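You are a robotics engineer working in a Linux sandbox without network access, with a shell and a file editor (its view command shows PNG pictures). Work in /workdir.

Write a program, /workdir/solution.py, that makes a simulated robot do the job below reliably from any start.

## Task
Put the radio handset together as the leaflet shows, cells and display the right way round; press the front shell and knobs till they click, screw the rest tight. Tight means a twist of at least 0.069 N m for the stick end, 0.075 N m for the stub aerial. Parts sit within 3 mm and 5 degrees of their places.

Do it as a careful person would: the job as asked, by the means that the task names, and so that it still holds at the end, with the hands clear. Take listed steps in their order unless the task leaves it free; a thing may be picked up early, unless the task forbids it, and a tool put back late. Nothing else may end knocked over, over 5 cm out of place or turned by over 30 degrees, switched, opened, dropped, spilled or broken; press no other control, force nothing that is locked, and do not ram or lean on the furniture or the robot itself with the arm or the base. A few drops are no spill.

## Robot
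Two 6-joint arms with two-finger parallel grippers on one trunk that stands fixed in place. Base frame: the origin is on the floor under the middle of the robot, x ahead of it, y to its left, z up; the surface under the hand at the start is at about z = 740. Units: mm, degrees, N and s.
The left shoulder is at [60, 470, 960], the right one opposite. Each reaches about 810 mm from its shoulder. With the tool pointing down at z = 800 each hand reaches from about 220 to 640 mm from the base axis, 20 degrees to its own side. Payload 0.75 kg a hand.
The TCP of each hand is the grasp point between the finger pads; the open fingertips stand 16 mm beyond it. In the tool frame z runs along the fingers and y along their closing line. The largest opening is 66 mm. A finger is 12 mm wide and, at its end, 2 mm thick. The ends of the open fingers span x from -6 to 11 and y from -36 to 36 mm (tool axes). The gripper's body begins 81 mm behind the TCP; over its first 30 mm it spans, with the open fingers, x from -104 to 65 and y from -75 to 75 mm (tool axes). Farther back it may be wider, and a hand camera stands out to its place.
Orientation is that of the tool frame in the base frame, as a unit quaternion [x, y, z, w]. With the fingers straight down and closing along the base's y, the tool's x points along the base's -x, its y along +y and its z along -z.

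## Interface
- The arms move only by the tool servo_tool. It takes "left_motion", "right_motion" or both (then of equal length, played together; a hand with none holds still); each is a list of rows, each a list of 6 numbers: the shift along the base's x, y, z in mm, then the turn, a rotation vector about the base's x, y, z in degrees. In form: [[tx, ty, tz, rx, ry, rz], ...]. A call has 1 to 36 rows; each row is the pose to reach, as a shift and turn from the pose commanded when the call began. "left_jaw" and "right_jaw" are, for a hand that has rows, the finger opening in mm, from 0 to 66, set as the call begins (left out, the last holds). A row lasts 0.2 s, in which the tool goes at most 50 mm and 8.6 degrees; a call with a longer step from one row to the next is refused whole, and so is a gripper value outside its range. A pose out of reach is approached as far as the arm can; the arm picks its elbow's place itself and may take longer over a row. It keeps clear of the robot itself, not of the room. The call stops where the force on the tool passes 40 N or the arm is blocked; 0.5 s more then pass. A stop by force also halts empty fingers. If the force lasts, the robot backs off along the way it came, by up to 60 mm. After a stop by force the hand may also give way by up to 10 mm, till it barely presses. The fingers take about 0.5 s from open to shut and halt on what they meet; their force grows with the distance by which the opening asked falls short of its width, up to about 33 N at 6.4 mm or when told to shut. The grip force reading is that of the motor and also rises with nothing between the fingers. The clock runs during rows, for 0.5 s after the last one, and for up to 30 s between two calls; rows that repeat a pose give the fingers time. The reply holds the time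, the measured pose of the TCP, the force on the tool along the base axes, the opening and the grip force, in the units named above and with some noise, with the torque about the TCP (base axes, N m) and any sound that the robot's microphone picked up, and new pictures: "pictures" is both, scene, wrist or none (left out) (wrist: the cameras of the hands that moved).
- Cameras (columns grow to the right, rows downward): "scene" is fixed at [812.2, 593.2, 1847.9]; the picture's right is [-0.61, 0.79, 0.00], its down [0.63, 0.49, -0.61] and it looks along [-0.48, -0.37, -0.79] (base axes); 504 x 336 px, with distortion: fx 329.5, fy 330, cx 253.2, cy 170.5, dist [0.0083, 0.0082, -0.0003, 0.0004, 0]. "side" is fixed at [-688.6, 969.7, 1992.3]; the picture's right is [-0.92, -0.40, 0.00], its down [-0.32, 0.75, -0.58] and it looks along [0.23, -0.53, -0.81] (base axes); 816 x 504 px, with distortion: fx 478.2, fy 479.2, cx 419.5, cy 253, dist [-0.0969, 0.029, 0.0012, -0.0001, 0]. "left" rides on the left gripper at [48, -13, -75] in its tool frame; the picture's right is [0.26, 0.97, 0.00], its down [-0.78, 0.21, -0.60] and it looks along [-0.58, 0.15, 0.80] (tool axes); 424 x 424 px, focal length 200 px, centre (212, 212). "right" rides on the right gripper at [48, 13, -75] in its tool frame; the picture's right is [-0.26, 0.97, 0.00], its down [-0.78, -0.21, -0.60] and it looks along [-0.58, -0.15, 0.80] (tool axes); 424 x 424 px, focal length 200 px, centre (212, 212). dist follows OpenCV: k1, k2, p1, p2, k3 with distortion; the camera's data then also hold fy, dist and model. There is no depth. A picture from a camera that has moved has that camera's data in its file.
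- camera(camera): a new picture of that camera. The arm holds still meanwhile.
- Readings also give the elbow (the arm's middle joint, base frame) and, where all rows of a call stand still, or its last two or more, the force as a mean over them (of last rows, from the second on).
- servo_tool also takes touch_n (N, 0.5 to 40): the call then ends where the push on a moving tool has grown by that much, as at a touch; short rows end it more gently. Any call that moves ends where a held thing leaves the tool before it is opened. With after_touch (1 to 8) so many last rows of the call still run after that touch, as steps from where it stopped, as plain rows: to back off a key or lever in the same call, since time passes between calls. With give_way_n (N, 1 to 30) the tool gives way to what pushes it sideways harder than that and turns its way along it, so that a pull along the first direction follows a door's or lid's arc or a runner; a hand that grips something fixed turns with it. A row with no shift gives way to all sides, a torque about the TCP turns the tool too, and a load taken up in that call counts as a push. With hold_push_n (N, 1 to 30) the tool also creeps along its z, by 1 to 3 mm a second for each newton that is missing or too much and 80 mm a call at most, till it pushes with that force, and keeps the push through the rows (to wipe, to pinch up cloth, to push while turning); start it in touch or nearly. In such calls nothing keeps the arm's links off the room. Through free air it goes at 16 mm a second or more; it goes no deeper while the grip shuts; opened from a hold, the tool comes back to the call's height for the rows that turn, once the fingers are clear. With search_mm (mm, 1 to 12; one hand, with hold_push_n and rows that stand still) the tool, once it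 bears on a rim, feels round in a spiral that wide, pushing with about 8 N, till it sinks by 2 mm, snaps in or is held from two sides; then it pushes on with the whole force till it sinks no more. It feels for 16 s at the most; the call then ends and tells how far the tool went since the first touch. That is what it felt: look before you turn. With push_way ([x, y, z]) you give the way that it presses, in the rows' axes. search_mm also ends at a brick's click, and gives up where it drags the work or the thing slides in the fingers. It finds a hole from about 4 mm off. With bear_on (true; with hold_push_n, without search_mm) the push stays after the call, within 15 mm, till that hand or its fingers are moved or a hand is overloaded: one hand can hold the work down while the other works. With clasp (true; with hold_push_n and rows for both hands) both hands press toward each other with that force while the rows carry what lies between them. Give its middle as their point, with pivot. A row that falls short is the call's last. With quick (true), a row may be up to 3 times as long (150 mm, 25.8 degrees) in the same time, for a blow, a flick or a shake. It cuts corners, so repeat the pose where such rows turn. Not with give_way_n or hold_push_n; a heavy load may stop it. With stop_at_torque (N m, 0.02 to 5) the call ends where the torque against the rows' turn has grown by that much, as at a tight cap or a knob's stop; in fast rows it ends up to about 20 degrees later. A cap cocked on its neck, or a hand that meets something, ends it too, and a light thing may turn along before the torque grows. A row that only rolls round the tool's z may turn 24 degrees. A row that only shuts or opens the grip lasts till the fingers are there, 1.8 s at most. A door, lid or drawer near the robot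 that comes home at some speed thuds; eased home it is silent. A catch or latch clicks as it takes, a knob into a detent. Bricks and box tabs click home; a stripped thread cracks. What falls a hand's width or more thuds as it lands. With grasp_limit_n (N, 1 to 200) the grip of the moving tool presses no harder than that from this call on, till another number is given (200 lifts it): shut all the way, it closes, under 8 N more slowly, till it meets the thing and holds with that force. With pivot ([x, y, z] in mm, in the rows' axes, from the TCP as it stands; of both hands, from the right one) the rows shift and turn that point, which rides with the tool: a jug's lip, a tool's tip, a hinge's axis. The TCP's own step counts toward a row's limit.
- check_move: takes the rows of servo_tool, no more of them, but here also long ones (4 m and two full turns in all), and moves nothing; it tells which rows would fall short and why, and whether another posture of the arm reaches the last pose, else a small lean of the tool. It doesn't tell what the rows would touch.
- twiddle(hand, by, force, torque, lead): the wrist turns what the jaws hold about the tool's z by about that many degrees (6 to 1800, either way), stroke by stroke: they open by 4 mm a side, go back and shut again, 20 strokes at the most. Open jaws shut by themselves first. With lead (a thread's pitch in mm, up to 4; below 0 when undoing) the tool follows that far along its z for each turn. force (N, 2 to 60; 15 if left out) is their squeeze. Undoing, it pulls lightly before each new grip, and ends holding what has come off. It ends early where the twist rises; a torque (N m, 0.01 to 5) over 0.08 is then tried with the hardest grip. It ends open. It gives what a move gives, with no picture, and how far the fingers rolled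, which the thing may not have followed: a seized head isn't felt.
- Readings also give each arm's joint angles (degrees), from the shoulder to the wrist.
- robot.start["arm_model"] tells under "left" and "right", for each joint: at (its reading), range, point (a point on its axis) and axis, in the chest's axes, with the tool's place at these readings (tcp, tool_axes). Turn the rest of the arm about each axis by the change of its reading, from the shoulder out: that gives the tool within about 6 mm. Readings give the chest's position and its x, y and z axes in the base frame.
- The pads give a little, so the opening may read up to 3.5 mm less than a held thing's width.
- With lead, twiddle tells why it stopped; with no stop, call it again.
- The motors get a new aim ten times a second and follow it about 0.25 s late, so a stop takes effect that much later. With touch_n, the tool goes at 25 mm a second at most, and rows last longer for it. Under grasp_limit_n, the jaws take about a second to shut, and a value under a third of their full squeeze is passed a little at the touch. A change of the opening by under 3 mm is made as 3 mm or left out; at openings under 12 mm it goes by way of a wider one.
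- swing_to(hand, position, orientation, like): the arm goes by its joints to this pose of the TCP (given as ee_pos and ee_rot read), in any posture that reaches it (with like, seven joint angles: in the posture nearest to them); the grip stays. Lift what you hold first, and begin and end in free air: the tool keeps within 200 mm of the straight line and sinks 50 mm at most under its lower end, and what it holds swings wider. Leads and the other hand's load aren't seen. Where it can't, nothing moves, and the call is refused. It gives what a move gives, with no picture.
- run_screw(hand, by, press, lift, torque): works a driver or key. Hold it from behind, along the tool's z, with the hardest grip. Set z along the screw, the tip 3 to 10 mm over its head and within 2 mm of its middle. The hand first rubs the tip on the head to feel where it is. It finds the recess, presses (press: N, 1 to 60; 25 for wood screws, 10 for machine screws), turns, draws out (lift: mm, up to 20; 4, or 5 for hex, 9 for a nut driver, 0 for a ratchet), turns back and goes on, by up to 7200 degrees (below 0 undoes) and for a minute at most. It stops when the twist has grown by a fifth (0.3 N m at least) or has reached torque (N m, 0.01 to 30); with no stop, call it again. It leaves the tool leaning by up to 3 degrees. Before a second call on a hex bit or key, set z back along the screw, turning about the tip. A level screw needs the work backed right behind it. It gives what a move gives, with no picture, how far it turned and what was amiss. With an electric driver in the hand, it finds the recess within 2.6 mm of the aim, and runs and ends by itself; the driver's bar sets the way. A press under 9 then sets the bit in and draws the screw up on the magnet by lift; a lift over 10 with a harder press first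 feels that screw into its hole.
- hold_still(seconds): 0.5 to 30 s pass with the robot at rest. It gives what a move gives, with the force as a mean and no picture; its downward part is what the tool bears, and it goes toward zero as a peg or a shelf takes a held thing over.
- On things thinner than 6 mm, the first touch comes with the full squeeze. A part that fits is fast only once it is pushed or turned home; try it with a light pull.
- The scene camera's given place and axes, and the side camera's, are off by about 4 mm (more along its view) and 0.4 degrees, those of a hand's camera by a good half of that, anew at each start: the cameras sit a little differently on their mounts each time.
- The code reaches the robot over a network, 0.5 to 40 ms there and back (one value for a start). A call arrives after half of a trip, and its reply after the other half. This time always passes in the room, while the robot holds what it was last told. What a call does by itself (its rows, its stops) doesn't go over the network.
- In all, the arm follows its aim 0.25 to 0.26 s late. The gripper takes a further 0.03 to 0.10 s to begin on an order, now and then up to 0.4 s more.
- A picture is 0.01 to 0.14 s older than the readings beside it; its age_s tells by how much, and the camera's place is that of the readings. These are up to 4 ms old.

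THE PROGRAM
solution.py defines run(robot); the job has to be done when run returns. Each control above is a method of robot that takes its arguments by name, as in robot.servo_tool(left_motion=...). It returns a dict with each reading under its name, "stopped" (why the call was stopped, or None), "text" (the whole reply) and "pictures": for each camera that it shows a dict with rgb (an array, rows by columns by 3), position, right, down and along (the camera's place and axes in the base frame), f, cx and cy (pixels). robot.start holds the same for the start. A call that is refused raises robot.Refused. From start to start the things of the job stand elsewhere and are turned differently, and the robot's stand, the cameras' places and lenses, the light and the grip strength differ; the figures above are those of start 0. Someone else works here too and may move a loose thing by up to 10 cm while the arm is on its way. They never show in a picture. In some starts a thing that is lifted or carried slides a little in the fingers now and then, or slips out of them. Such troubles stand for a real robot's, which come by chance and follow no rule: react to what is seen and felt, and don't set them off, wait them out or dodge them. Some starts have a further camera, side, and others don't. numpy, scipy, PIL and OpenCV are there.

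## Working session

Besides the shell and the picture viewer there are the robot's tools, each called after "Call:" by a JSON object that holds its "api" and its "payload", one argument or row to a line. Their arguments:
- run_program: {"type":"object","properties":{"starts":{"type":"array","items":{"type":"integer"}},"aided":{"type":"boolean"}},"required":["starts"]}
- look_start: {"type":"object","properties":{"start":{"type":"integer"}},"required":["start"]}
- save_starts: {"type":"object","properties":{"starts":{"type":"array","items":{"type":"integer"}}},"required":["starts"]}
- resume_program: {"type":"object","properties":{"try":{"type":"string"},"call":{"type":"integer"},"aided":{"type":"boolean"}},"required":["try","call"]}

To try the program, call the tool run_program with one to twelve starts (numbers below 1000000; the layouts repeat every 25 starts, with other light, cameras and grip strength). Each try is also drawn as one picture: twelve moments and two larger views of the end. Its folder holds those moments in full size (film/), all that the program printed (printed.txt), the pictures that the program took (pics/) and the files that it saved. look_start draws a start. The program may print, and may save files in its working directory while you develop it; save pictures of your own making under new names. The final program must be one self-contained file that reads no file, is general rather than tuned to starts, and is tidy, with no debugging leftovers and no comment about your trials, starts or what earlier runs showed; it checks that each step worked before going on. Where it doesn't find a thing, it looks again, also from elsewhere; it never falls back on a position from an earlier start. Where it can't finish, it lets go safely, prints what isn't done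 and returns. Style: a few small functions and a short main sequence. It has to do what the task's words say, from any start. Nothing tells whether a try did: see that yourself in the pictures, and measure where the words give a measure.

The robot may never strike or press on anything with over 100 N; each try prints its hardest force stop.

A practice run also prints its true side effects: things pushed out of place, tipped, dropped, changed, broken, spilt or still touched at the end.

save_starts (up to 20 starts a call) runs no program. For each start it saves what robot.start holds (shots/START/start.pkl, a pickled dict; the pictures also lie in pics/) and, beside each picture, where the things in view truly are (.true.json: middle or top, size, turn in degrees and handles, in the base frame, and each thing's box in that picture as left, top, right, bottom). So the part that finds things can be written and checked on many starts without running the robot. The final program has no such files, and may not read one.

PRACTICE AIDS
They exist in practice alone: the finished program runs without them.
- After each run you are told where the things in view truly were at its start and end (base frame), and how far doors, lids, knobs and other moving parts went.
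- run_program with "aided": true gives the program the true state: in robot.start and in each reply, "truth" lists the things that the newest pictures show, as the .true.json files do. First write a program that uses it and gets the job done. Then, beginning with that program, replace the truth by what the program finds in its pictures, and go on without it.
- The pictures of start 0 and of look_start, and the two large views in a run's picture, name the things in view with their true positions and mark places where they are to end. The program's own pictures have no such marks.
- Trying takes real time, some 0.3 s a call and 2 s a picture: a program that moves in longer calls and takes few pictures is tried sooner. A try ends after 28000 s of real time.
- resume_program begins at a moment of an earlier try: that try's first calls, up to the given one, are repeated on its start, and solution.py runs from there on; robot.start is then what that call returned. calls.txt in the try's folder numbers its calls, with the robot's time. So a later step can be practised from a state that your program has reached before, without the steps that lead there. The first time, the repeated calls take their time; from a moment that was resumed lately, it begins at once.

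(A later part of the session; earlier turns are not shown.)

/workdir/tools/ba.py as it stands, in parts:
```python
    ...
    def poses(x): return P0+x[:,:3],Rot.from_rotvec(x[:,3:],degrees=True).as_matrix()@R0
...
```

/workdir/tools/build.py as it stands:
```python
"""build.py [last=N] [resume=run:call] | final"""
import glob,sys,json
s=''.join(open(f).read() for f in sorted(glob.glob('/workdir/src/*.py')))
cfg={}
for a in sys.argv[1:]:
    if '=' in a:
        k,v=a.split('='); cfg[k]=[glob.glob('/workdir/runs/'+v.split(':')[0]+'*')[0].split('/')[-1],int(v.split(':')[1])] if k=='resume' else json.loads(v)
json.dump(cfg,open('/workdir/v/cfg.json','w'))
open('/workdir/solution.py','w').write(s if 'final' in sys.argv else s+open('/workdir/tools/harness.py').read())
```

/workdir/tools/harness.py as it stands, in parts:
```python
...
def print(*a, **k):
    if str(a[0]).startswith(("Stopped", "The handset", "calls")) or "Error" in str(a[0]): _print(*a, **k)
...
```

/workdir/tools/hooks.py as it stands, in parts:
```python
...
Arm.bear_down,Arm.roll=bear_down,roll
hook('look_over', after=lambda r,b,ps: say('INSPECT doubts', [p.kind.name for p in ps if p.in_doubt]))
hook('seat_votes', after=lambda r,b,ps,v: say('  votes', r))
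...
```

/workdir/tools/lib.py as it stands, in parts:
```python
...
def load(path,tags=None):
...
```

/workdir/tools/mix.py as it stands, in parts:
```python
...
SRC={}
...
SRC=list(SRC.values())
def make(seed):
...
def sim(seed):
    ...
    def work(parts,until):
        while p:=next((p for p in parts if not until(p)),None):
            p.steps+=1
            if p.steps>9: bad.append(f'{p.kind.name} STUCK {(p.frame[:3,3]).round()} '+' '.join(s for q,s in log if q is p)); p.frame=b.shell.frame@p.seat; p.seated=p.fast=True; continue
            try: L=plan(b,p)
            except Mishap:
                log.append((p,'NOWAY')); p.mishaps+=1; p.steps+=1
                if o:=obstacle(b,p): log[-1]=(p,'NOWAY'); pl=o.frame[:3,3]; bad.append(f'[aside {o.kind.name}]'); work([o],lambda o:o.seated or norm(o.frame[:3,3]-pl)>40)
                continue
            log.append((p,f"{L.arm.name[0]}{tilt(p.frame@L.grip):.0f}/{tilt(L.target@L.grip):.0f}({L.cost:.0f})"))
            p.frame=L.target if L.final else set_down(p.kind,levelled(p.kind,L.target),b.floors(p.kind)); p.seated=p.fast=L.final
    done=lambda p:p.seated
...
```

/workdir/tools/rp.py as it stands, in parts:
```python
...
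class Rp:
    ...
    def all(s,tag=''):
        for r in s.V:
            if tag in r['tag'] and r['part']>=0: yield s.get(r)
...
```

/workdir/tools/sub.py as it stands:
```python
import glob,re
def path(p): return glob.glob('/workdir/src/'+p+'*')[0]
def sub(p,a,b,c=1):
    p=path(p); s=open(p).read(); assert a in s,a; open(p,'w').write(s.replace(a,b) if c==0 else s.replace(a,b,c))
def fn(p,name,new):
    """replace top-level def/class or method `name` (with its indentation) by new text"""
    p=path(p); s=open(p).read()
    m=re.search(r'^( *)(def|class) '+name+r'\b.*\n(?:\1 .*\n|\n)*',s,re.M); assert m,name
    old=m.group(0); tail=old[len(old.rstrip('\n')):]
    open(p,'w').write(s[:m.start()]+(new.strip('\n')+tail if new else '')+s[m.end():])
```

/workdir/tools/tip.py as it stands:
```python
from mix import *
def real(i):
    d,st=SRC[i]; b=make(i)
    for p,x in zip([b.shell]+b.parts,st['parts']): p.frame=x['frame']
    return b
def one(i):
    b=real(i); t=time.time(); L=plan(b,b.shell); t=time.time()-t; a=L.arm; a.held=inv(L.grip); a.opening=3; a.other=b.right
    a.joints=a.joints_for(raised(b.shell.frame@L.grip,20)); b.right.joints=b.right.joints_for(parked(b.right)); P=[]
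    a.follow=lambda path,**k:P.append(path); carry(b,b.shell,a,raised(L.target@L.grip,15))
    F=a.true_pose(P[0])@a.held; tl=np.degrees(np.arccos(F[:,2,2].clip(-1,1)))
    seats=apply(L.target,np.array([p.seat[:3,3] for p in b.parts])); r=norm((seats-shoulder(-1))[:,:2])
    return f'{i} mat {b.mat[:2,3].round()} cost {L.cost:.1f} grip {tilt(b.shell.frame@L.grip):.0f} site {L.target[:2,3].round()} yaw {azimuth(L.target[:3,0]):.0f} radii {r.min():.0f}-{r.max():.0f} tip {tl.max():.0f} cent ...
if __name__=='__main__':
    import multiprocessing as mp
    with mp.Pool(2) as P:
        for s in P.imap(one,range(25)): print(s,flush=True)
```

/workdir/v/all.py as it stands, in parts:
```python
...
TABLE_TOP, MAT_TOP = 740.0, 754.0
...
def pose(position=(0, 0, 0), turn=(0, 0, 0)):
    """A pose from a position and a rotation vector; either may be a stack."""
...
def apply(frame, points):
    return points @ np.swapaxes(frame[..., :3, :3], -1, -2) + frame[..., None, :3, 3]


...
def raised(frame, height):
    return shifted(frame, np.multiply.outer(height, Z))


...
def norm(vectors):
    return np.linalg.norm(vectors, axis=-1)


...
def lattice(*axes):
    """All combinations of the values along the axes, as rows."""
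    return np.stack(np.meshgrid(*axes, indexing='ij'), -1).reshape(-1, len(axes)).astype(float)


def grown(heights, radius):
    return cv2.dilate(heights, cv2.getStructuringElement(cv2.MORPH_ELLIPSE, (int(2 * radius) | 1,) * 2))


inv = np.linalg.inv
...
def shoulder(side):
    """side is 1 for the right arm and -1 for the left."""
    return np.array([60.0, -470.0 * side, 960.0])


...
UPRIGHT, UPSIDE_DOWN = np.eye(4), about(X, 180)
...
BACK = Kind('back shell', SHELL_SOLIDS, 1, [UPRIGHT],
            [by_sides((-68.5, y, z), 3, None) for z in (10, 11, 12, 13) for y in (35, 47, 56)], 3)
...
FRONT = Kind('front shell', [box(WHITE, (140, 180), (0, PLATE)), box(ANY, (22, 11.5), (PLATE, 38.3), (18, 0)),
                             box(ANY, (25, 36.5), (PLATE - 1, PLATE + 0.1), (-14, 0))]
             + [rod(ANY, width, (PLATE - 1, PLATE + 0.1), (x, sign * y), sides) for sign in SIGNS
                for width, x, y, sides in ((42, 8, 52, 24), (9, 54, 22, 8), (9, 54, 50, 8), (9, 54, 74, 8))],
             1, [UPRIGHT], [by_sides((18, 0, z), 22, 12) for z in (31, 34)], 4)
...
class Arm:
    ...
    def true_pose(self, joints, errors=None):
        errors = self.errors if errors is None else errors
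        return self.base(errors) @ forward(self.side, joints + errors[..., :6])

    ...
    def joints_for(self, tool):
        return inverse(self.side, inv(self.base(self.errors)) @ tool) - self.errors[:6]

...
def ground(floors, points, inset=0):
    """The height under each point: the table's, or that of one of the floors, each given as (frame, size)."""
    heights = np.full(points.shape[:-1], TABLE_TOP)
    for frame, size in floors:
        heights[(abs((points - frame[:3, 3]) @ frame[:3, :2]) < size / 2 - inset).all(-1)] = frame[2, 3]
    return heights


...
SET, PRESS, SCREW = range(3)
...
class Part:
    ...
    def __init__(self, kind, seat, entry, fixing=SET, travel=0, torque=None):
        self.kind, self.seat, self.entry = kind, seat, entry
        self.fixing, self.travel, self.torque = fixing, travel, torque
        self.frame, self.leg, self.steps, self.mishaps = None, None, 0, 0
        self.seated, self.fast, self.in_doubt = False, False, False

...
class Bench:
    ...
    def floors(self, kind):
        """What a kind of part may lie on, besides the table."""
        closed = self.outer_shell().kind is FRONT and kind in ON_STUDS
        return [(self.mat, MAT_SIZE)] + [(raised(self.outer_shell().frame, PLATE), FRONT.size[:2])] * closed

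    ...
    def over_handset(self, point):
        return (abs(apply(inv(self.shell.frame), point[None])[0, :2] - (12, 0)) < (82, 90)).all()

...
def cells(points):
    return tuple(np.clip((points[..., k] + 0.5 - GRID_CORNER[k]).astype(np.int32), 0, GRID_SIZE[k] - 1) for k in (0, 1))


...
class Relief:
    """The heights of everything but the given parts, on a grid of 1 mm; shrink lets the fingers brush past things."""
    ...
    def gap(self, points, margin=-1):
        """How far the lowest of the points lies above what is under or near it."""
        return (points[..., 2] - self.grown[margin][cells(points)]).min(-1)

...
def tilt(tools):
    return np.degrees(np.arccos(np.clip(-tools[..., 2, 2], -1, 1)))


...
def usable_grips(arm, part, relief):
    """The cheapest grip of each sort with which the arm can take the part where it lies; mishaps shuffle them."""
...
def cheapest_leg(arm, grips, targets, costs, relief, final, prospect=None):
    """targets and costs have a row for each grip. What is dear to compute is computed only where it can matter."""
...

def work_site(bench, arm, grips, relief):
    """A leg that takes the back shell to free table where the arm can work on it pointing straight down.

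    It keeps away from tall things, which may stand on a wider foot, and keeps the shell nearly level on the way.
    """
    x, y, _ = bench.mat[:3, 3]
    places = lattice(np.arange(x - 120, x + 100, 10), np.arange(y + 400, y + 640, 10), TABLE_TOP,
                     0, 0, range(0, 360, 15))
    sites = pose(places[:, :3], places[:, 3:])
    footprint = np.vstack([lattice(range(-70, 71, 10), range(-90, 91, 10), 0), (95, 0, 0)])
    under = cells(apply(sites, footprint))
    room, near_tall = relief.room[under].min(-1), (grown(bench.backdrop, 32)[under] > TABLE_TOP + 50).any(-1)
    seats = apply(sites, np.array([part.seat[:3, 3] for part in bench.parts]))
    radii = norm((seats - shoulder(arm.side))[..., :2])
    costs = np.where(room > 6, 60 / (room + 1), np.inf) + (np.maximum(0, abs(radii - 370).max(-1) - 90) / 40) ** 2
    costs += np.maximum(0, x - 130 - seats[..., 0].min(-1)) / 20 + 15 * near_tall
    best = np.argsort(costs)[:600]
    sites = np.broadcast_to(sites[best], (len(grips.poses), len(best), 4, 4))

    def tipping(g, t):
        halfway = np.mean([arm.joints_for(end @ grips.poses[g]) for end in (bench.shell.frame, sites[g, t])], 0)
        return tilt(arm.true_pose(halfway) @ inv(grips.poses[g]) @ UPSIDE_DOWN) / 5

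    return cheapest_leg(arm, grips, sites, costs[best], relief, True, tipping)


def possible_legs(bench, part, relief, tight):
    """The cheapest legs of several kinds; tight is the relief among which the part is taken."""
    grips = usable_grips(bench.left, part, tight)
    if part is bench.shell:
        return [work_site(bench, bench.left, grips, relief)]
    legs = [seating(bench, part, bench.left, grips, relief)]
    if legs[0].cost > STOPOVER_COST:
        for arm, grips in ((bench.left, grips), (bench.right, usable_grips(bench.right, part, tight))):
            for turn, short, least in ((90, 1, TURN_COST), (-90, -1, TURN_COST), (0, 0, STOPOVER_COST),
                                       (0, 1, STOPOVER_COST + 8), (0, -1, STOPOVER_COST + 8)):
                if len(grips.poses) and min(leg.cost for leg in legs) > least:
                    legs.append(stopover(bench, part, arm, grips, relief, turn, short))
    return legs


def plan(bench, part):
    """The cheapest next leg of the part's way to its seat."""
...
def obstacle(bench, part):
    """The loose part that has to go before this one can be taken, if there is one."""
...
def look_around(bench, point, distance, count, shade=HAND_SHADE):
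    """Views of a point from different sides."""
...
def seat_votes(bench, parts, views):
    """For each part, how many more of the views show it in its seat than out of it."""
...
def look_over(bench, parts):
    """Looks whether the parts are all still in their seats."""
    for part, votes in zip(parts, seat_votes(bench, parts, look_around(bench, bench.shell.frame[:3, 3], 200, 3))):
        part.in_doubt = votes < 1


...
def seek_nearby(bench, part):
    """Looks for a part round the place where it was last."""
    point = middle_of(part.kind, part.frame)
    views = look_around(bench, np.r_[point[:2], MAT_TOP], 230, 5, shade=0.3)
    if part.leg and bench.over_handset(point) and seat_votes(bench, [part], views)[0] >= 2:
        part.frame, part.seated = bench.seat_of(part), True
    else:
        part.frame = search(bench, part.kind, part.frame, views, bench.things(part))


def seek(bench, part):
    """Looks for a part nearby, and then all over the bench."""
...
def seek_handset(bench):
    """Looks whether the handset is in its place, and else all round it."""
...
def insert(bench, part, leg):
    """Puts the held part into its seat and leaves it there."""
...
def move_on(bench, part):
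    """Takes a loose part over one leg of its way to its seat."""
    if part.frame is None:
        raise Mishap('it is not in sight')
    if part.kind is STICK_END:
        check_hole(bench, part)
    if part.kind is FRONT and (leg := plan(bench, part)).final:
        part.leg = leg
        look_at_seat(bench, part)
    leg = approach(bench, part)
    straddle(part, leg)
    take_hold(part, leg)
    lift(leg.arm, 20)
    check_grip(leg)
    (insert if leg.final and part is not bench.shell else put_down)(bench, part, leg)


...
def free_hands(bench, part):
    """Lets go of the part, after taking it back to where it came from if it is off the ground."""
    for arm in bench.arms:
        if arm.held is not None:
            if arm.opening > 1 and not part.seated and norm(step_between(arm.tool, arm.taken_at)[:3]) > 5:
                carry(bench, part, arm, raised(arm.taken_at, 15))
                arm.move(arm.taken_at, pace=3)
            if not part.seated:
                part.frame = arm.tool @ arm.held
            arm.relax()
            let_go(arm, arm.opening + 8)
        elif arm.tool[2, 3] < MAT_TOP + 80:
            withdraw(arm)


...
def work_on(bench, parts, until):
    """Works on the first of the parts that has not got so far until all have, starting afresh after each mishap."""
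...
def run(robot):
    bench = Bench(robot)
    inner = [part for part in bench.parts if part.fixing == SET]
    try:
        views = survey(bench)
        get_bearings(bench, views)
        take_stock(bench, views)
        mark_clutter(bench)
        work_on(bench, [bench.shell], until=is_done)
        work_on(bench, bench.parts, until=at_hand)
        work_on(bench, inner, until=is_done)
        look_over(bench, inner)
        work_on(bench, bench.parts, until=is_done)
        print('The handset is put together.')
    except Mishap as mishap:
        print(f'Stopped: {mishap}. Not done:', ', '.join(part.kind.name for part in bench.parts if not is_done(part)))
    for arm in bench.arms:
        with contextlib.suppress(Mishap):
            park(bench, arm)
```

```bash
cd /workdir && python - <<'E'
import sys; sys.path.insert(0,'tools')
from sub import *
fn('h','work_site','''def shell_site(bench, shell, arm, grips, relief):
    """A leg that takes a shell to a free place where the arm can work on it pointing straight down.

    It keeps away from tall things, which may stand on a wider foot, and keeps the shell nearly level on the way.
    """
    x, y, _ = bench.mat[:3, 3]
    places = lattice(np.arange(x - 120, x + 100, 10), np.arange(y + 180, y + 640, 10), 0, 0, 0, range(0, 360, 15))
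    places[:, 2] = ground(bench.floors(BACK), places[:, :3])
    places = places[(places[:, 2] == TABLE_TOP) | (shell.kind is FRONT)]
    sites = pose(places[:, :3], places[:, 3:])
    footprint = np.vstack([lattice(range(-70, 71, 10), range(-90, 91, 10), 0), (95, 0, 0)])
    under = cells(apply(sites, footprint))
    room, near_tall = relief.room[under].min(-1), (grown(bench.backdrop, 32)[under] > TABLE_TOP + 50).any(-1)
    seats = apply(sites, np.array([part.seat[:3, 3] for part in bench.parts]))
    radii = norm((seats - shoulder(arm.side))[..., :2])
    costs = np.where(room > 6, 60 / (room + 1), np.inf) + (np.maximum(0, abs(radii - 370).max(-1) - 90) / 40) ** 2
    costs += np.maximum(0, x - 130 - seats[..., 0].min(-1)) / 20 + 15 * near_tall
    best = np.argsort(costs)[:600]
    sites = np.broadcast_to(sites[best], (len(grips.poses), len(best), 4, 4))

    def tipping(g, t):
        halfway = np.mean([arm.joints_for(end @ grips.poses[g]) for end in (shell.frame, sites[g, t])], 0)
        return tilt(arm.true_pose(halfway) @ inv(grips.poses[g]) @ UPSIDE_DOWN) / 5

    return cheapest_leg(arm, grips, sites, costs[best], relief, False, tipping)


def hides_handset(bench, part):
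    return part.kind is FRONT and not part.seated and norm((part.frame - bench.shell.frame)[:2, 3]) < 130
''')
sub('h','''    if part is bench.shell:
        return [work_site(bench, bench.left, grips, relief)]
''','''    if part is bench.shell or hides_handset(bench, part):
        return [shell_site(bench, part, bench.left, grips, relief)]
''')
sub('j','(insert if leg.final and part is not bench.shell else put_down)','(insert if leg.final else put_down)')
sub('j','''                part.frame = arm.tool @ arm.held
''','''                frame = arm.tool @ arm.held
                part.frame = raised(frame, -max(0, Relief(bench, part).gap(apply(frame, part.kind.shape.corners), 0)))
''')
fn('j','recover','''def uncover_handset(bench, front):
    """Sets the front shell aside if it lies on the handset, and looks whether the parts under it are in their seats."""
    front.seated = False
    seek(bench, front)
    if hides_handset(bench, front):
        move_on(bench, front)
    seek_handset(bench)
    look_over(bench)


def recover(bench, part):
    """After a mishap, frees the hands, finds the handset and the part again, and clears the way to it."""
    free_hands(bench, part)
    if part.kind is FRONT and not (part.seated and part.leg.arm.clicked):
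        uncover_handset(bench, part)
    else:
        seek_handset(bench)
        if part is not bench.shell:
            (check_seat if part.seated else seek)(bench, part)
    part.in_doubt = False
    if not part.seated and (other := obstacle(bench, part)):
        place = other.frame[:3, 3]
        work_on(bench, [other], until=lambda moved: moved.frame is not None and norm(moved.frame[:3, 3] - place) > 40)
''')
sub('j','''    inner = [part for part in bench.parts if part.fixing == SET]
''','')
sub('j','''        work_on(bench, inner, until=is_done)
        look_over(bench, inner)
''','''        work_on(bench, [part for part in bench.parts if part.fixing == SET], until=is_done)
        look_over(bench)
''')
fn('i','look_over','''def look_over(bench):
    """Looks whether the parts that were put in are all still in their seats."""
    parts = [part for part in bench.parts if part.seated]
    for part, votes in zip(parts, seat_votes(bench, parts, look_around(bench, bench.shell.frame[:3, 3], 200, 3))):
        part.in_doubt = votes < 1
''')
sub('i','''    if part.leg and bench.over_handset(point) and seat_votes(bench, [part], views)[0] >= 2:
''','''    if part.leg and part.kind is not FRONT and bench.over_handset(point) and seat_votes(bench, [part], views)[0] >= 2:
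''')
E
sed -i "s/hook('look_over', after=lambda r,b,ps: say('INSPECT doubts', \[p.kind.name for p in ps if p.in_doubt\]))/hook('look_over', after=lambda r,b: say('INSPECT doubts', [p.kind.name for p in b.parts if p.in_doubt and p.seated])); hook('uncover_handset')/" tools/hooks.py
sed -i 's/p.seated=p.fast=L.final$/p.seated=p.fast=L.final or p is b.shell/' tools/mix.py; grep -n "L.final" tools/mix.py | cut -c1-200
python tools/build.py final; python tools/lint.py
cat > tools/aside.py <<'E'
from mix import *
def one(i):
    d,_=SRC[i]
    ns=sorted(int(f.split('/')[-1][:-4]) for f in glob.glob(d+'/*.pkl'))
    b=make(i); st=None
    for n in ns:
        s=pickle.load(open(f'{d}/{n}.pkl','rb'))
        if all(p['seated'] for p in s['parts'][:13]): st=s; break
    if st is None: return f'{i} no state {d}'
    for p,x in zip([b.shell]+b.parts,st['parts']): p.frame=x['frame']; p.seated=x['seated']
    F=b.parts[12]; was=F.frame; out=[]
    for f in (b.shell.frame@F.seat, b.shell.frame@pose((25,8,24),(0,15,3)), b.shell.frame@pose((-45,40,24),(8,-8,50))):
        F.frame=f; t=time.time()
        try: L=plan(b,F); out.append(f'cost {L.cost:.0f} to {(L.target-b.mat)[:3,3].round()} {time.time()-t:.1f}s')
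        except Mishap: out.append('NONE')
    return f'{i} was {(was-b.mat)[:2,3].round()} '+' | '.join(out)
if __name__=='__main__':
    import multiprocessing as mp
    with mp.Pool(2) as P:
        for s in P.imap(one,range(25)): print(s,flush=True)
E
timeout 280 python tools/aside.py; timeout 250 python tools/tip.py | cut -c1-140
```

```text
42:            p.frame=L.target if L.final else set_down(p.kind,levelled(p.kind,L.target),b.floors(p.kind)); p.seated=p.fast=L.final or p is b.shell
1927 lines; long: []
0 was [ 26. 294.] cost 19 to [ 30. 220.   0.] 1.3s | cost 21 to [ 30. 220.   0.] 0.9s | cost 21 to [ 30. 220.   0.] 1.1s
1 was [ 77. 255.] cost 5 to [ 30. 210.   0.] 1.4s | cost 7 to [ 30. 210.   0.] 0.9s | cost 6 to [ 30. 210.   0.] 1.0s
2 was [ 30. 302.] cost 12 to [ 30. 210.   0.] 1.0s | cost 13 to [ 30. 210.   0.] 1.0s | cost 13 to [ 30. 210.   0.] 1.0s
3 was [ 45. 222.] cost 12 to [ 30. 210.   0.] 1.0s | cost 13 to [ 30. 210.   0.] 1.1s | cost 13 to [ 30. 210.   0.] 1.0s
4 was [ 43. 279.] cost 24 to [ 20. 240.   0.] 1.1s | cost 26 to [ 20. 240.   0.] 1.0s | cost 25 to [ 20. 240.   0.] 1.0s
5 was [ 45. 222.] cost 8 to [ 30. 210.   0.] 0.9s | cost 9 to [ 30. 210.   0.] 1.1s | cost 9 to [ 30. 210.   0.] 1.0s
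6 no state /workdir/runs/044_start533/ck
7 was [ 14. 302.] NONE | NONE | NONE
8 was [ 60. 319.] cost 19 to [ 20. 240.   0.] 1.1s | cost 21 to [ 20. 240.   0.] 0.9s | cost 20 to [ 20. 240.   0.] 1.0s
9 was [ 45. 222.] cost 18 to [ 20. 240.   0.] 1.0s | cost 20 to [ 20. 240.   0.] 0.9s | cost 19 to [ 20. 240.   0.] 0.7s
10 no state /workdir/runs/044_start544/ck
11 no state /workdir/runs/044_start545/ck
12 was [ 63. 307.] cost 6 to [ 30. 210.   0.] 0.8s | cost 8 to [ 30. 210.   0.] 1.0s | cost 7 to [ 30. 210.   0.] 1.0s
13 was [ 40. 238.] cost 9 to [ 30. 210.   0.] 1.1s | cost 10 to [ 30. 210.   0.] 1.0s | cost 10 to [ 30. 210.   0.] 1.1s
14 no state /workdir/runs/044_start540/ck
15 no state /workdir/runs/044_start541/ck
16 no state /workdir/runs/044_start542/ck
17 no state /workdir/runs/044_start543/ck
18 no state /workdir/runs/044_start546/ck
19 was [ 45. 222.] cost 9 to [ 30. 210.   0.] 0.9s | cost 10 to [ 30. 210.   0.] 1.0s | cost 9 to [ 30. 210.   0.] 1.0s
20 was [ 62. 288.] cost 12 to [ 50. 240.   0.] 0.9s | cost 13 to [ 50. 240.   0.] 1.0s | cost 13 to [ 50. 240.   0.] 1.0s
21 was [ 45. 223.] cost 18 to [ 30. 220.   0.] 0.9s | cost 20 to [ 30. 220.   0.] 0.9s | cost 19 to [ 30. 220.   0.] 1.0s
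22 was [ 58. 261.] cost 10 to [ 30. 220.   0.] 0.9s | cost 12 to [ 30. 220.   0.] 1.0s | cost 11 to [ 30. 220.   0.] 1.0s
23 was [ 56. 312.] cost 8 to [ 30. 210.   0.] 1.1s | cost 11 to [ 30. 210.   0.] 0.9s | cost 10 to [ 30. 210.   0.] 1.0s
24 was [ 51. 297.] cost 12 to [ 30. 210.   0.] 1.0s | cost 15 to [ 30. 210.   0.] 0.9s | cost 14 to [ 30. 210.   0.] 1.1s
0 mat [557.  29.] cost 4.2 grip 0 site [467. 529.] yaw 0 radii 365-497 tip 0 centre z 846 nearest edge 110 1.7s
1 mat [459.  78.] cost 3.5 grip 0 site [409. 608.] yaw -90 radii 288-466 tip 0 centre z 845 nearest edge 150 2.3s
2 mat [509.  31.] cost 2.8 grip 0 site [449. 541.] yaw -90 radii 315-482 tip 0 centre z 838 nearest edge 140 1.8s
3 mat [509.  28.] cost 2.5 grip 0 site [449. 518.] yaw -75 radii 332-474 tip 0 centre z 838 nearest edge 140 1.8s
4 mat [ 512. -121.] cost 8.3 grip 25 site [452. 369.] yaw 15 radii 330-490 tip 1 centre z 839 nearest edge 140 1.0s
5 mat [458. -20.] cost 1.8 grip 0 site [418. 470.] yaw -90 radii 289-440 tip 0 centre z 840 nearest edge 160 1.7s
6 mat [ 454. -120.] cost 4.0 grip 10 site [424. 360.] yaw -15 radii 336-466 tip 2 centre z 848 nearest edge 170 1.2s
7 mat [563. -69.] cost 9.3 grip 25 site [473. 441.] yaw 0 radii 371-500 tip 3 centre z 847 nearest edge 110 1.0s
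8 mat [514. -70.] cost 5.1 grip 10 site [434. 440.] yaw 0 radii 332-461 tip 1 centre z 850 nearest edge 120 1.2s
9 mat [508. -70.] cost 4.7 grip 10 site [438. 430.] yaw 0 radii 336-466 tip 1 centre z 838 nearest edge 130 1.2s
10 mat [ 562. -120.] cost 15.3 grip 45 site [472. 340.] yaw 0 radii 371-515 tip 6 centre z 855 nearest edge 110 0.6s
11 mat [506.  33.] cost 6.2 grip 0 site [466. 523.] yaw 180 radii 325-456 tip 0 centre z 836 nearest edge 160 1.5s
12 mat [461.  29.] cost 2.5 grip 0 site [401. 529.] yaw -75 radii 284-427 tip 0 centre z 838 nearest edge 140 1.9s
13 mat [466. -20.] cost 2.2 grip 0 site [416. 490.] yaw -90 radii 284-440 tip 0 centre z 840 nearest edge 150 1.6s
14 mat [515. -72.] cost 4.5 grip 10 site [445. 428.] yaw 0 radii 342-472 tip 1 centre z 837 nearest edge 130 1.1s
15 mat [ 516. -120.] cost 7.1 grip 25 site [436. 370.] yaw 0 radii 331-472 tip 3 centre z 831 nearest edge 120 0.8s
16 mat [460.  81.] cost 2.4 grip 0 site [410. 591.] yaw -90 radii 284-461 tip 0 centre z 837 nearest edge 150 2.2s
17 mat [513.  35.] cost 2.2 grip 0 site [433. 525.] yaw 0 radii 330-462 tip 0 centre z 835 nearest edge 120 1.8s
18 mat [458. -20.] cost 3.0 grip 0 site [418. 480.] yaw 90 radii 281-437 tip 0 centre z 836 nearest edge 160 1.8s
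19 mat [462. -19.] cost 2.4 grip 0 site [442. 491.] yaw -90 radii 310-467 tip 0 centre z 849 nearest edge 180 1.7s
20 mat [457. -19.] cost 2.2 grip 0 site [417. 491.] yaw -90 radii 285-441 tip 0 centre z 839 nearest edge 160 1.9s
21 mat [565.  79.] cost 3.8 grip 5 site [475. 539.] yaw 0 radii 374-506 tip 0 centre z 835 nearest edge 110 1.8s
22 mat [508.  80.] cost 2.1 grip 0 site [468. 560.] yaw 180 radii 334-464 tip 0 centre z 825 nearest edge 158 2.1s
23 mat [461. -20.] cost 2.5 grip 0 site [411. 490.] yaw -90 radii 279-435 tip 0 centre z 841 nearest edge 150 1.7s
24 mat [511.  27.] cost 2.4 grip 0 site [471. 507.] yaw 120 radii 324-464 tip 0 centre z 839 nearest edge 160 1.8s
```

```bash
cd /workdir/tools && cat > /tmp/a7.py <<'E'
import sys; sys.path.insert(0,'/workdir/tools')
from mix import *
i=7; d,_=SRC[i]; print(d)
ns=sorted(int(f.split('/')[-1][:-4]) for f in glob.glob(d+'/*.pkl'))
b=make(i)
for n in ns:
    s=pickle.load(open(f'{d}/{n}.pkl','rb'))
    if all(p['seated'] for p in s['parts'][:13]): st=s; break
for p,x in zip([b.shell]+b.parts,st['parts']): p.frame=x['frame']; p.seated=x['seated']
F=b.parts[12]; F.frame=b.shell.frame@F.seat
R=Relief(b,F); print(len(usable_grips(b.left,F,R).poses), b.shell.frame[:3,3], b.mat[:3,3])
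im=np.clip((R.heights-735)*5,0,255).astype(np.uint8); im=np.dstack([im,im,np.clip(R.room*3,0,255).astype(np.uint8)])
cv2.imwrite('/workdir/pics/rel.png',im[150:750,500:1500])
E
python /tmp/a7.py
```

```text
/workdir/runs/036_start434/ck
171 [504.58 430.26 740.04] [563.09 -69.32 754.  ]
```

View /workdir/pics/rel.png

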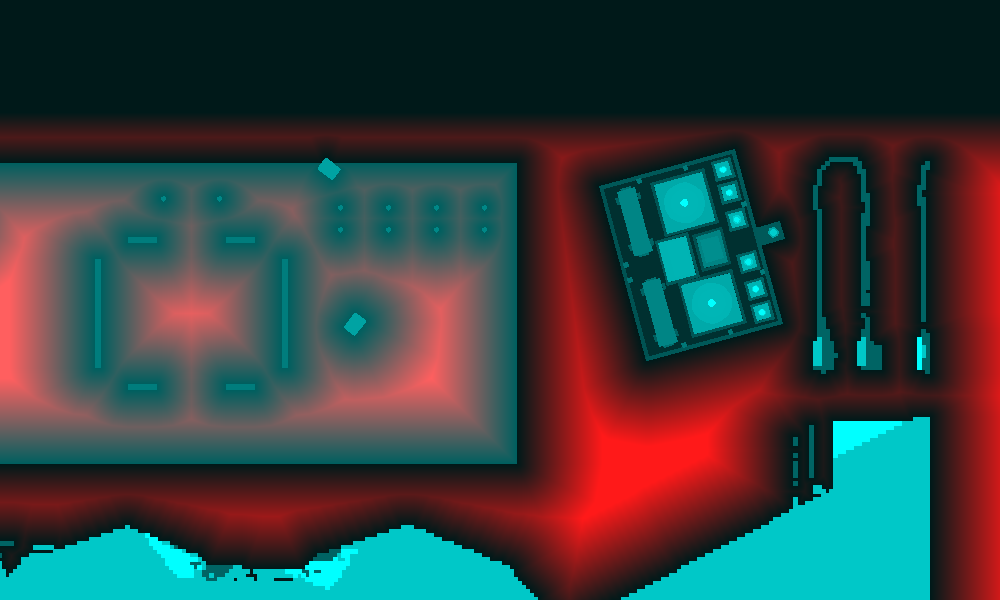

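```bash
cd /workdir && python - <<'E'
import sys; sys.path.insert(0,'tools')
from sub import *
fn('h','shell_site','''def work_site(bench, arm, grips, relief):
    """A leg that takes the back shell to free table where the arm can work on it pointing straight down.

    It keeps away from tall things, which may stand on a wider foot, and keeps the shell nearly level on the way.
    """
    x, y, _ = bench.mat[:3, 3]
    places = lattice(np.arange(x - 120, x + 100, 10), np.arange(y + 400, y + 640, 10), TABLE_TOP,
                     0, 0, range(0, 360, 15))
    sites = pose(places[:, :3], places[:, 3:])
    footprint = np.vstack([lattice(range(-70, 71, 10), range(-90, 91, 10), 0), (95, 0, 0)])
    under = cells(apply(sites, footprint))
    room, near_tall = relief.room[under].min(-1), (grown(bench.backdrop, 32)[under] > TABLE_TOP + 50).any(-1)
    seats = apply(sites, np.array([part.seat[:3, 3] for part in bench.parts]))
    radii = norm((seats - shoulder(arm.side))[..., :2])
    costs = np.where(room > 6, 60 / (room + 1), np.inf) + (np.maximum(0, abs(radii - 370).max(-1) - 90) / 40) ** 2
    costs += np.maximum(0, x - 130 - seats[..., 0].min(-1)) / 20 + 15 * near_tall
    best = np.argsort(costs)[:600]
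    sites = np.broadcast_to(sites[best], (len(grips.poses), len(best), 4, 4))

    def tipping(g, t):
        halfway = np.mean([arm.joints_for(end @ grips.poses[g]) for end in (bench.shell.frame, sites[g, t])], 0)
        return tilt(arm.true_pose(halfway) @ inv(grips.poses[g]) @ UPSIDE_DOWN) / 5

    return cheapest_leg(arm, grips, sites, costs[best], relief, False, tipping)
''')
fn('h','hides_handset','''def hides_handset(bench, part):
    """Whether the part is the front shell and has come to lie on the handset without being seated."""
    return (part.kind is FRONT and part.leg is not None and not part.seated
            and norm((part.frame - bench.shell.frame)[:2, 3]) < 130)
''')
sub('h','''    if part is bench.shell or hides_handset(bench, part):
        return [shell_site(bench, part, bench.left, grips, relief)]
''','''    if part is bench.shell:
        return [work_site(bench, bench.left, grips, relief)]
    if hides_handset(bench, part):
        return [cheapest_leg(bench.left, grips, np.tile(part.came_from, (len(grips.poses), 1, 1, 1)), 0, relief, False)]
''')
sub('j','''        part.leg = leg
        look_at_seat''','''        part.leg, part.came_from = leg, part.frame
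        look_at_seat''')
sub('g','self.frame, self.leg, self.steps, self.mishaps = None, None, 0, 0','self.frame, self.came_from, self.leg, self.steps, self.mishaps = None, None, None, 0, 0')
sub('j','"""Sets the front shell aside if it lies on the handset, and looks whether the parts under it are in their seats."""','"""Takes the front shell off again if it lies on the handset, and looks at the parts that were under it."""')
E
python tools/build.py final; python tools/lint.py
sed -i 's/F=b.parts\[12\]; was=F.frame;/F=b.parts[12]; was=F.came_from=F.frame; F.leg=1;/' tools/aside.py; timeout 280 python tools/aside.py | grep -v "no state"; grep -n "\.leg\b" src/*.py
```

```text
1930 lines; long: []
0 was [ 26. 294.] cost 0 to [ 26. 294.  -0.] 0.4s | cost 0 to [ 26. 294.  -0.] 0.3s | cost 0 to [ 26. 294.  -0.] 0.4s
1 was [ 77. 255.] cost 0 to [ 77. 255.  -1.] 0.4s | cost 0 to [ 77. 255.  -1.] 0.3s | cost 0 to [ 77. 255.  -1.] 0.3s
2 was [ 30. 302.] cost 0 to [ 30. 302.  -0.] 0.3s | cost 0 to [ 30. 302.  -0.] 0.4s | cost 0 to [ 30. 302.  -0.] 0.4s
3 was [ 45. 222.] cost 0 to [ 45. 222.  -1.] 0.3s | cost 0 to [ 45. 222.  -1.] 0.4s | cost 0 to [ 45. 222.  -1.] 0.4s
4 was [ 43. 279.] cost 0 to [ 43. 279.  -0.] 0.4s | cost 0 to [ 43. 279.  -0.] 0.3s | cost 1 to [ 43. 279.  -0.] 0.3s
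5 was [ 45. 222.] cost 0 to [ 45. 222.  -0.] 0.3s | cost 0 to [ 45. 222.  -0.] 0.4s | cost 0 to [ 45. 222.  -0.] 0.4s
7 was [ 14. 302.] cost 0 to [ 14. 302.  -0.] 0.4s | cost 0 to [ 14. 302.  -0.] 0.3s | cost 0 to [ 14. 302.  -0.] 0.3s
8 was [ 60. 319.] cost 0 to [ 60. 319.  -0.] 0.4s | cost 0 to [ 60. 319.  -0.] 0.3s | cost 0 to [ 60. 319.  -0.] 0.3s
9 was [ 45. 222.] cost 0 to [ 45. 222.  -0.] 0.3s | cost 0 to [ 45. 222.  -0.] 0.3s | cost 0 to [ 45. 222.  -0.] 0.3s
12 was [ 63. 307.] cost 0 to [ 63. 307.  -0.] 0.3s | cost 0 to [ 63. 307.  -0.] 0.4s | cost 0 to [ 63. 307.  -0.] 0.4s
13 was [ 40. 238.] cost 0 to [ 40. 238.  -0.] 0.3s | cost 0 to [ 40. 238.  -0.] 0.3s | cost 0 to [ 40. 238.  -0.] 0.3s
19 was [ 45. 222.] cost 0 to [ 45. 222.  -0.] 0.3s | cost 0 to [ 45. 222.  -0.] 0.4s | cost 0 to [ 45. 222.  -0.] 0.3s
20 was [ 62. 288.] cost 0 to [ 62. 288.  -0.] 0.3s | cost 0 to [ 62. 288.  -0.] 0.3s | cost 0 to [ 62. 288.  -0.] 0.3s
21 was [ 45. 223.] cost 0 to [ 45. 223.  -1.] 0.3s | cost 1 to [ 45. 223.  -1.] 0.3s | cost 0 to [ 45. 223.  -1.] 0.3s
22 was [ 58. 261.] cost 0 to [ 58. 261.  -1.] 0.3s | cost 0 to [ 58. 261.  -1.] 0.3s | cost 0 to [ 58. 261.  -1.] 0.4s
23 was [ 56. 312.] cost 0 to [ 56. 312.  -0.] 0.3s | cost 0 to [ 56. 312.  -0.] 0.3s | cost 0 to [ 56. 312.  -0.] 0.3s
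24 was [ 51. 297.] cost 0 to [ 51. 297.  -0.] 0.4s | cost 0 to [ 51. 297.  -0.] 0.3s | cost 0 to [ 51. 297.  -0.] 0.3s
src/g_bench.py:22:        self.frame, self.came_from, self.leg, self.steps, self.mishaps = None, None, None, 0, 0
src/g_bench.py:73:        return nearest_alike(part.kind, seat, part.leg.target)
src/h_planning.py:157:    return (part.kind is FRONT and part.leg is not None and not part.seated
src/i_watching.py:215:    if part.leg and part.kind is not FRONT and bench.over_handset(point) and seat_votes(bench, [part], views)[0] >= 2:
src/j_handling.py:153:    part.leg, arm.clicked = leg, False
src/j_handling.py:169:    hover(bench, part.leg.arm, raised(bench.seat_of(part) @ part.leg.grip, 25))
src/j_handling.py:170:    view = part.leg.arm.look()
src/j_handling.py:233:    if tilt(part.frame @ part.leg.grip) > 3:
src/j_handling.py:234:        part.leg = plan(bench, part)
src/j_handling.py:235:    hover(bench, part.leg.arm, part.frame @ part.leg.grip)
src/j_handling.py:236:    (press_home if part.fixing == PRESS else screw_home)(part, part.leg)
src/j_handling.py:248:        part.leg, part.came_from = leg, part.frame
src/j_handling.py:289:    if part.kind is FRONT and not (part.seated and part.leg.arm.clicked):
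```

```bash
cd /workdir && python - <<'E'
import sys; sys.path.insert(0,'tools')
from sub import *
fn('h','hides_handset','''def hides_handset(bench, part):
    """Whether the part is the front shell, and was brought to the handset but is not in its seat."""
    return part.came_from is not None and not part.seated and norm((part.frame - bench.shell.frame)[:2, 3]) < 130
''')
E
python tools/build.py final; python tools/lint.py; python tools/build.py last=14 'drop={"549":[[13,0.75]],"550":[[13,0.95]],"552":[[13,1.0]],"553":[[13,0.85]],"554":[[13,0.65]],"555":[[13,1.0]],"556":[[13,0.55]],"557":[[13,0.9]]}'
```

```text
1929 lines; long: []
```

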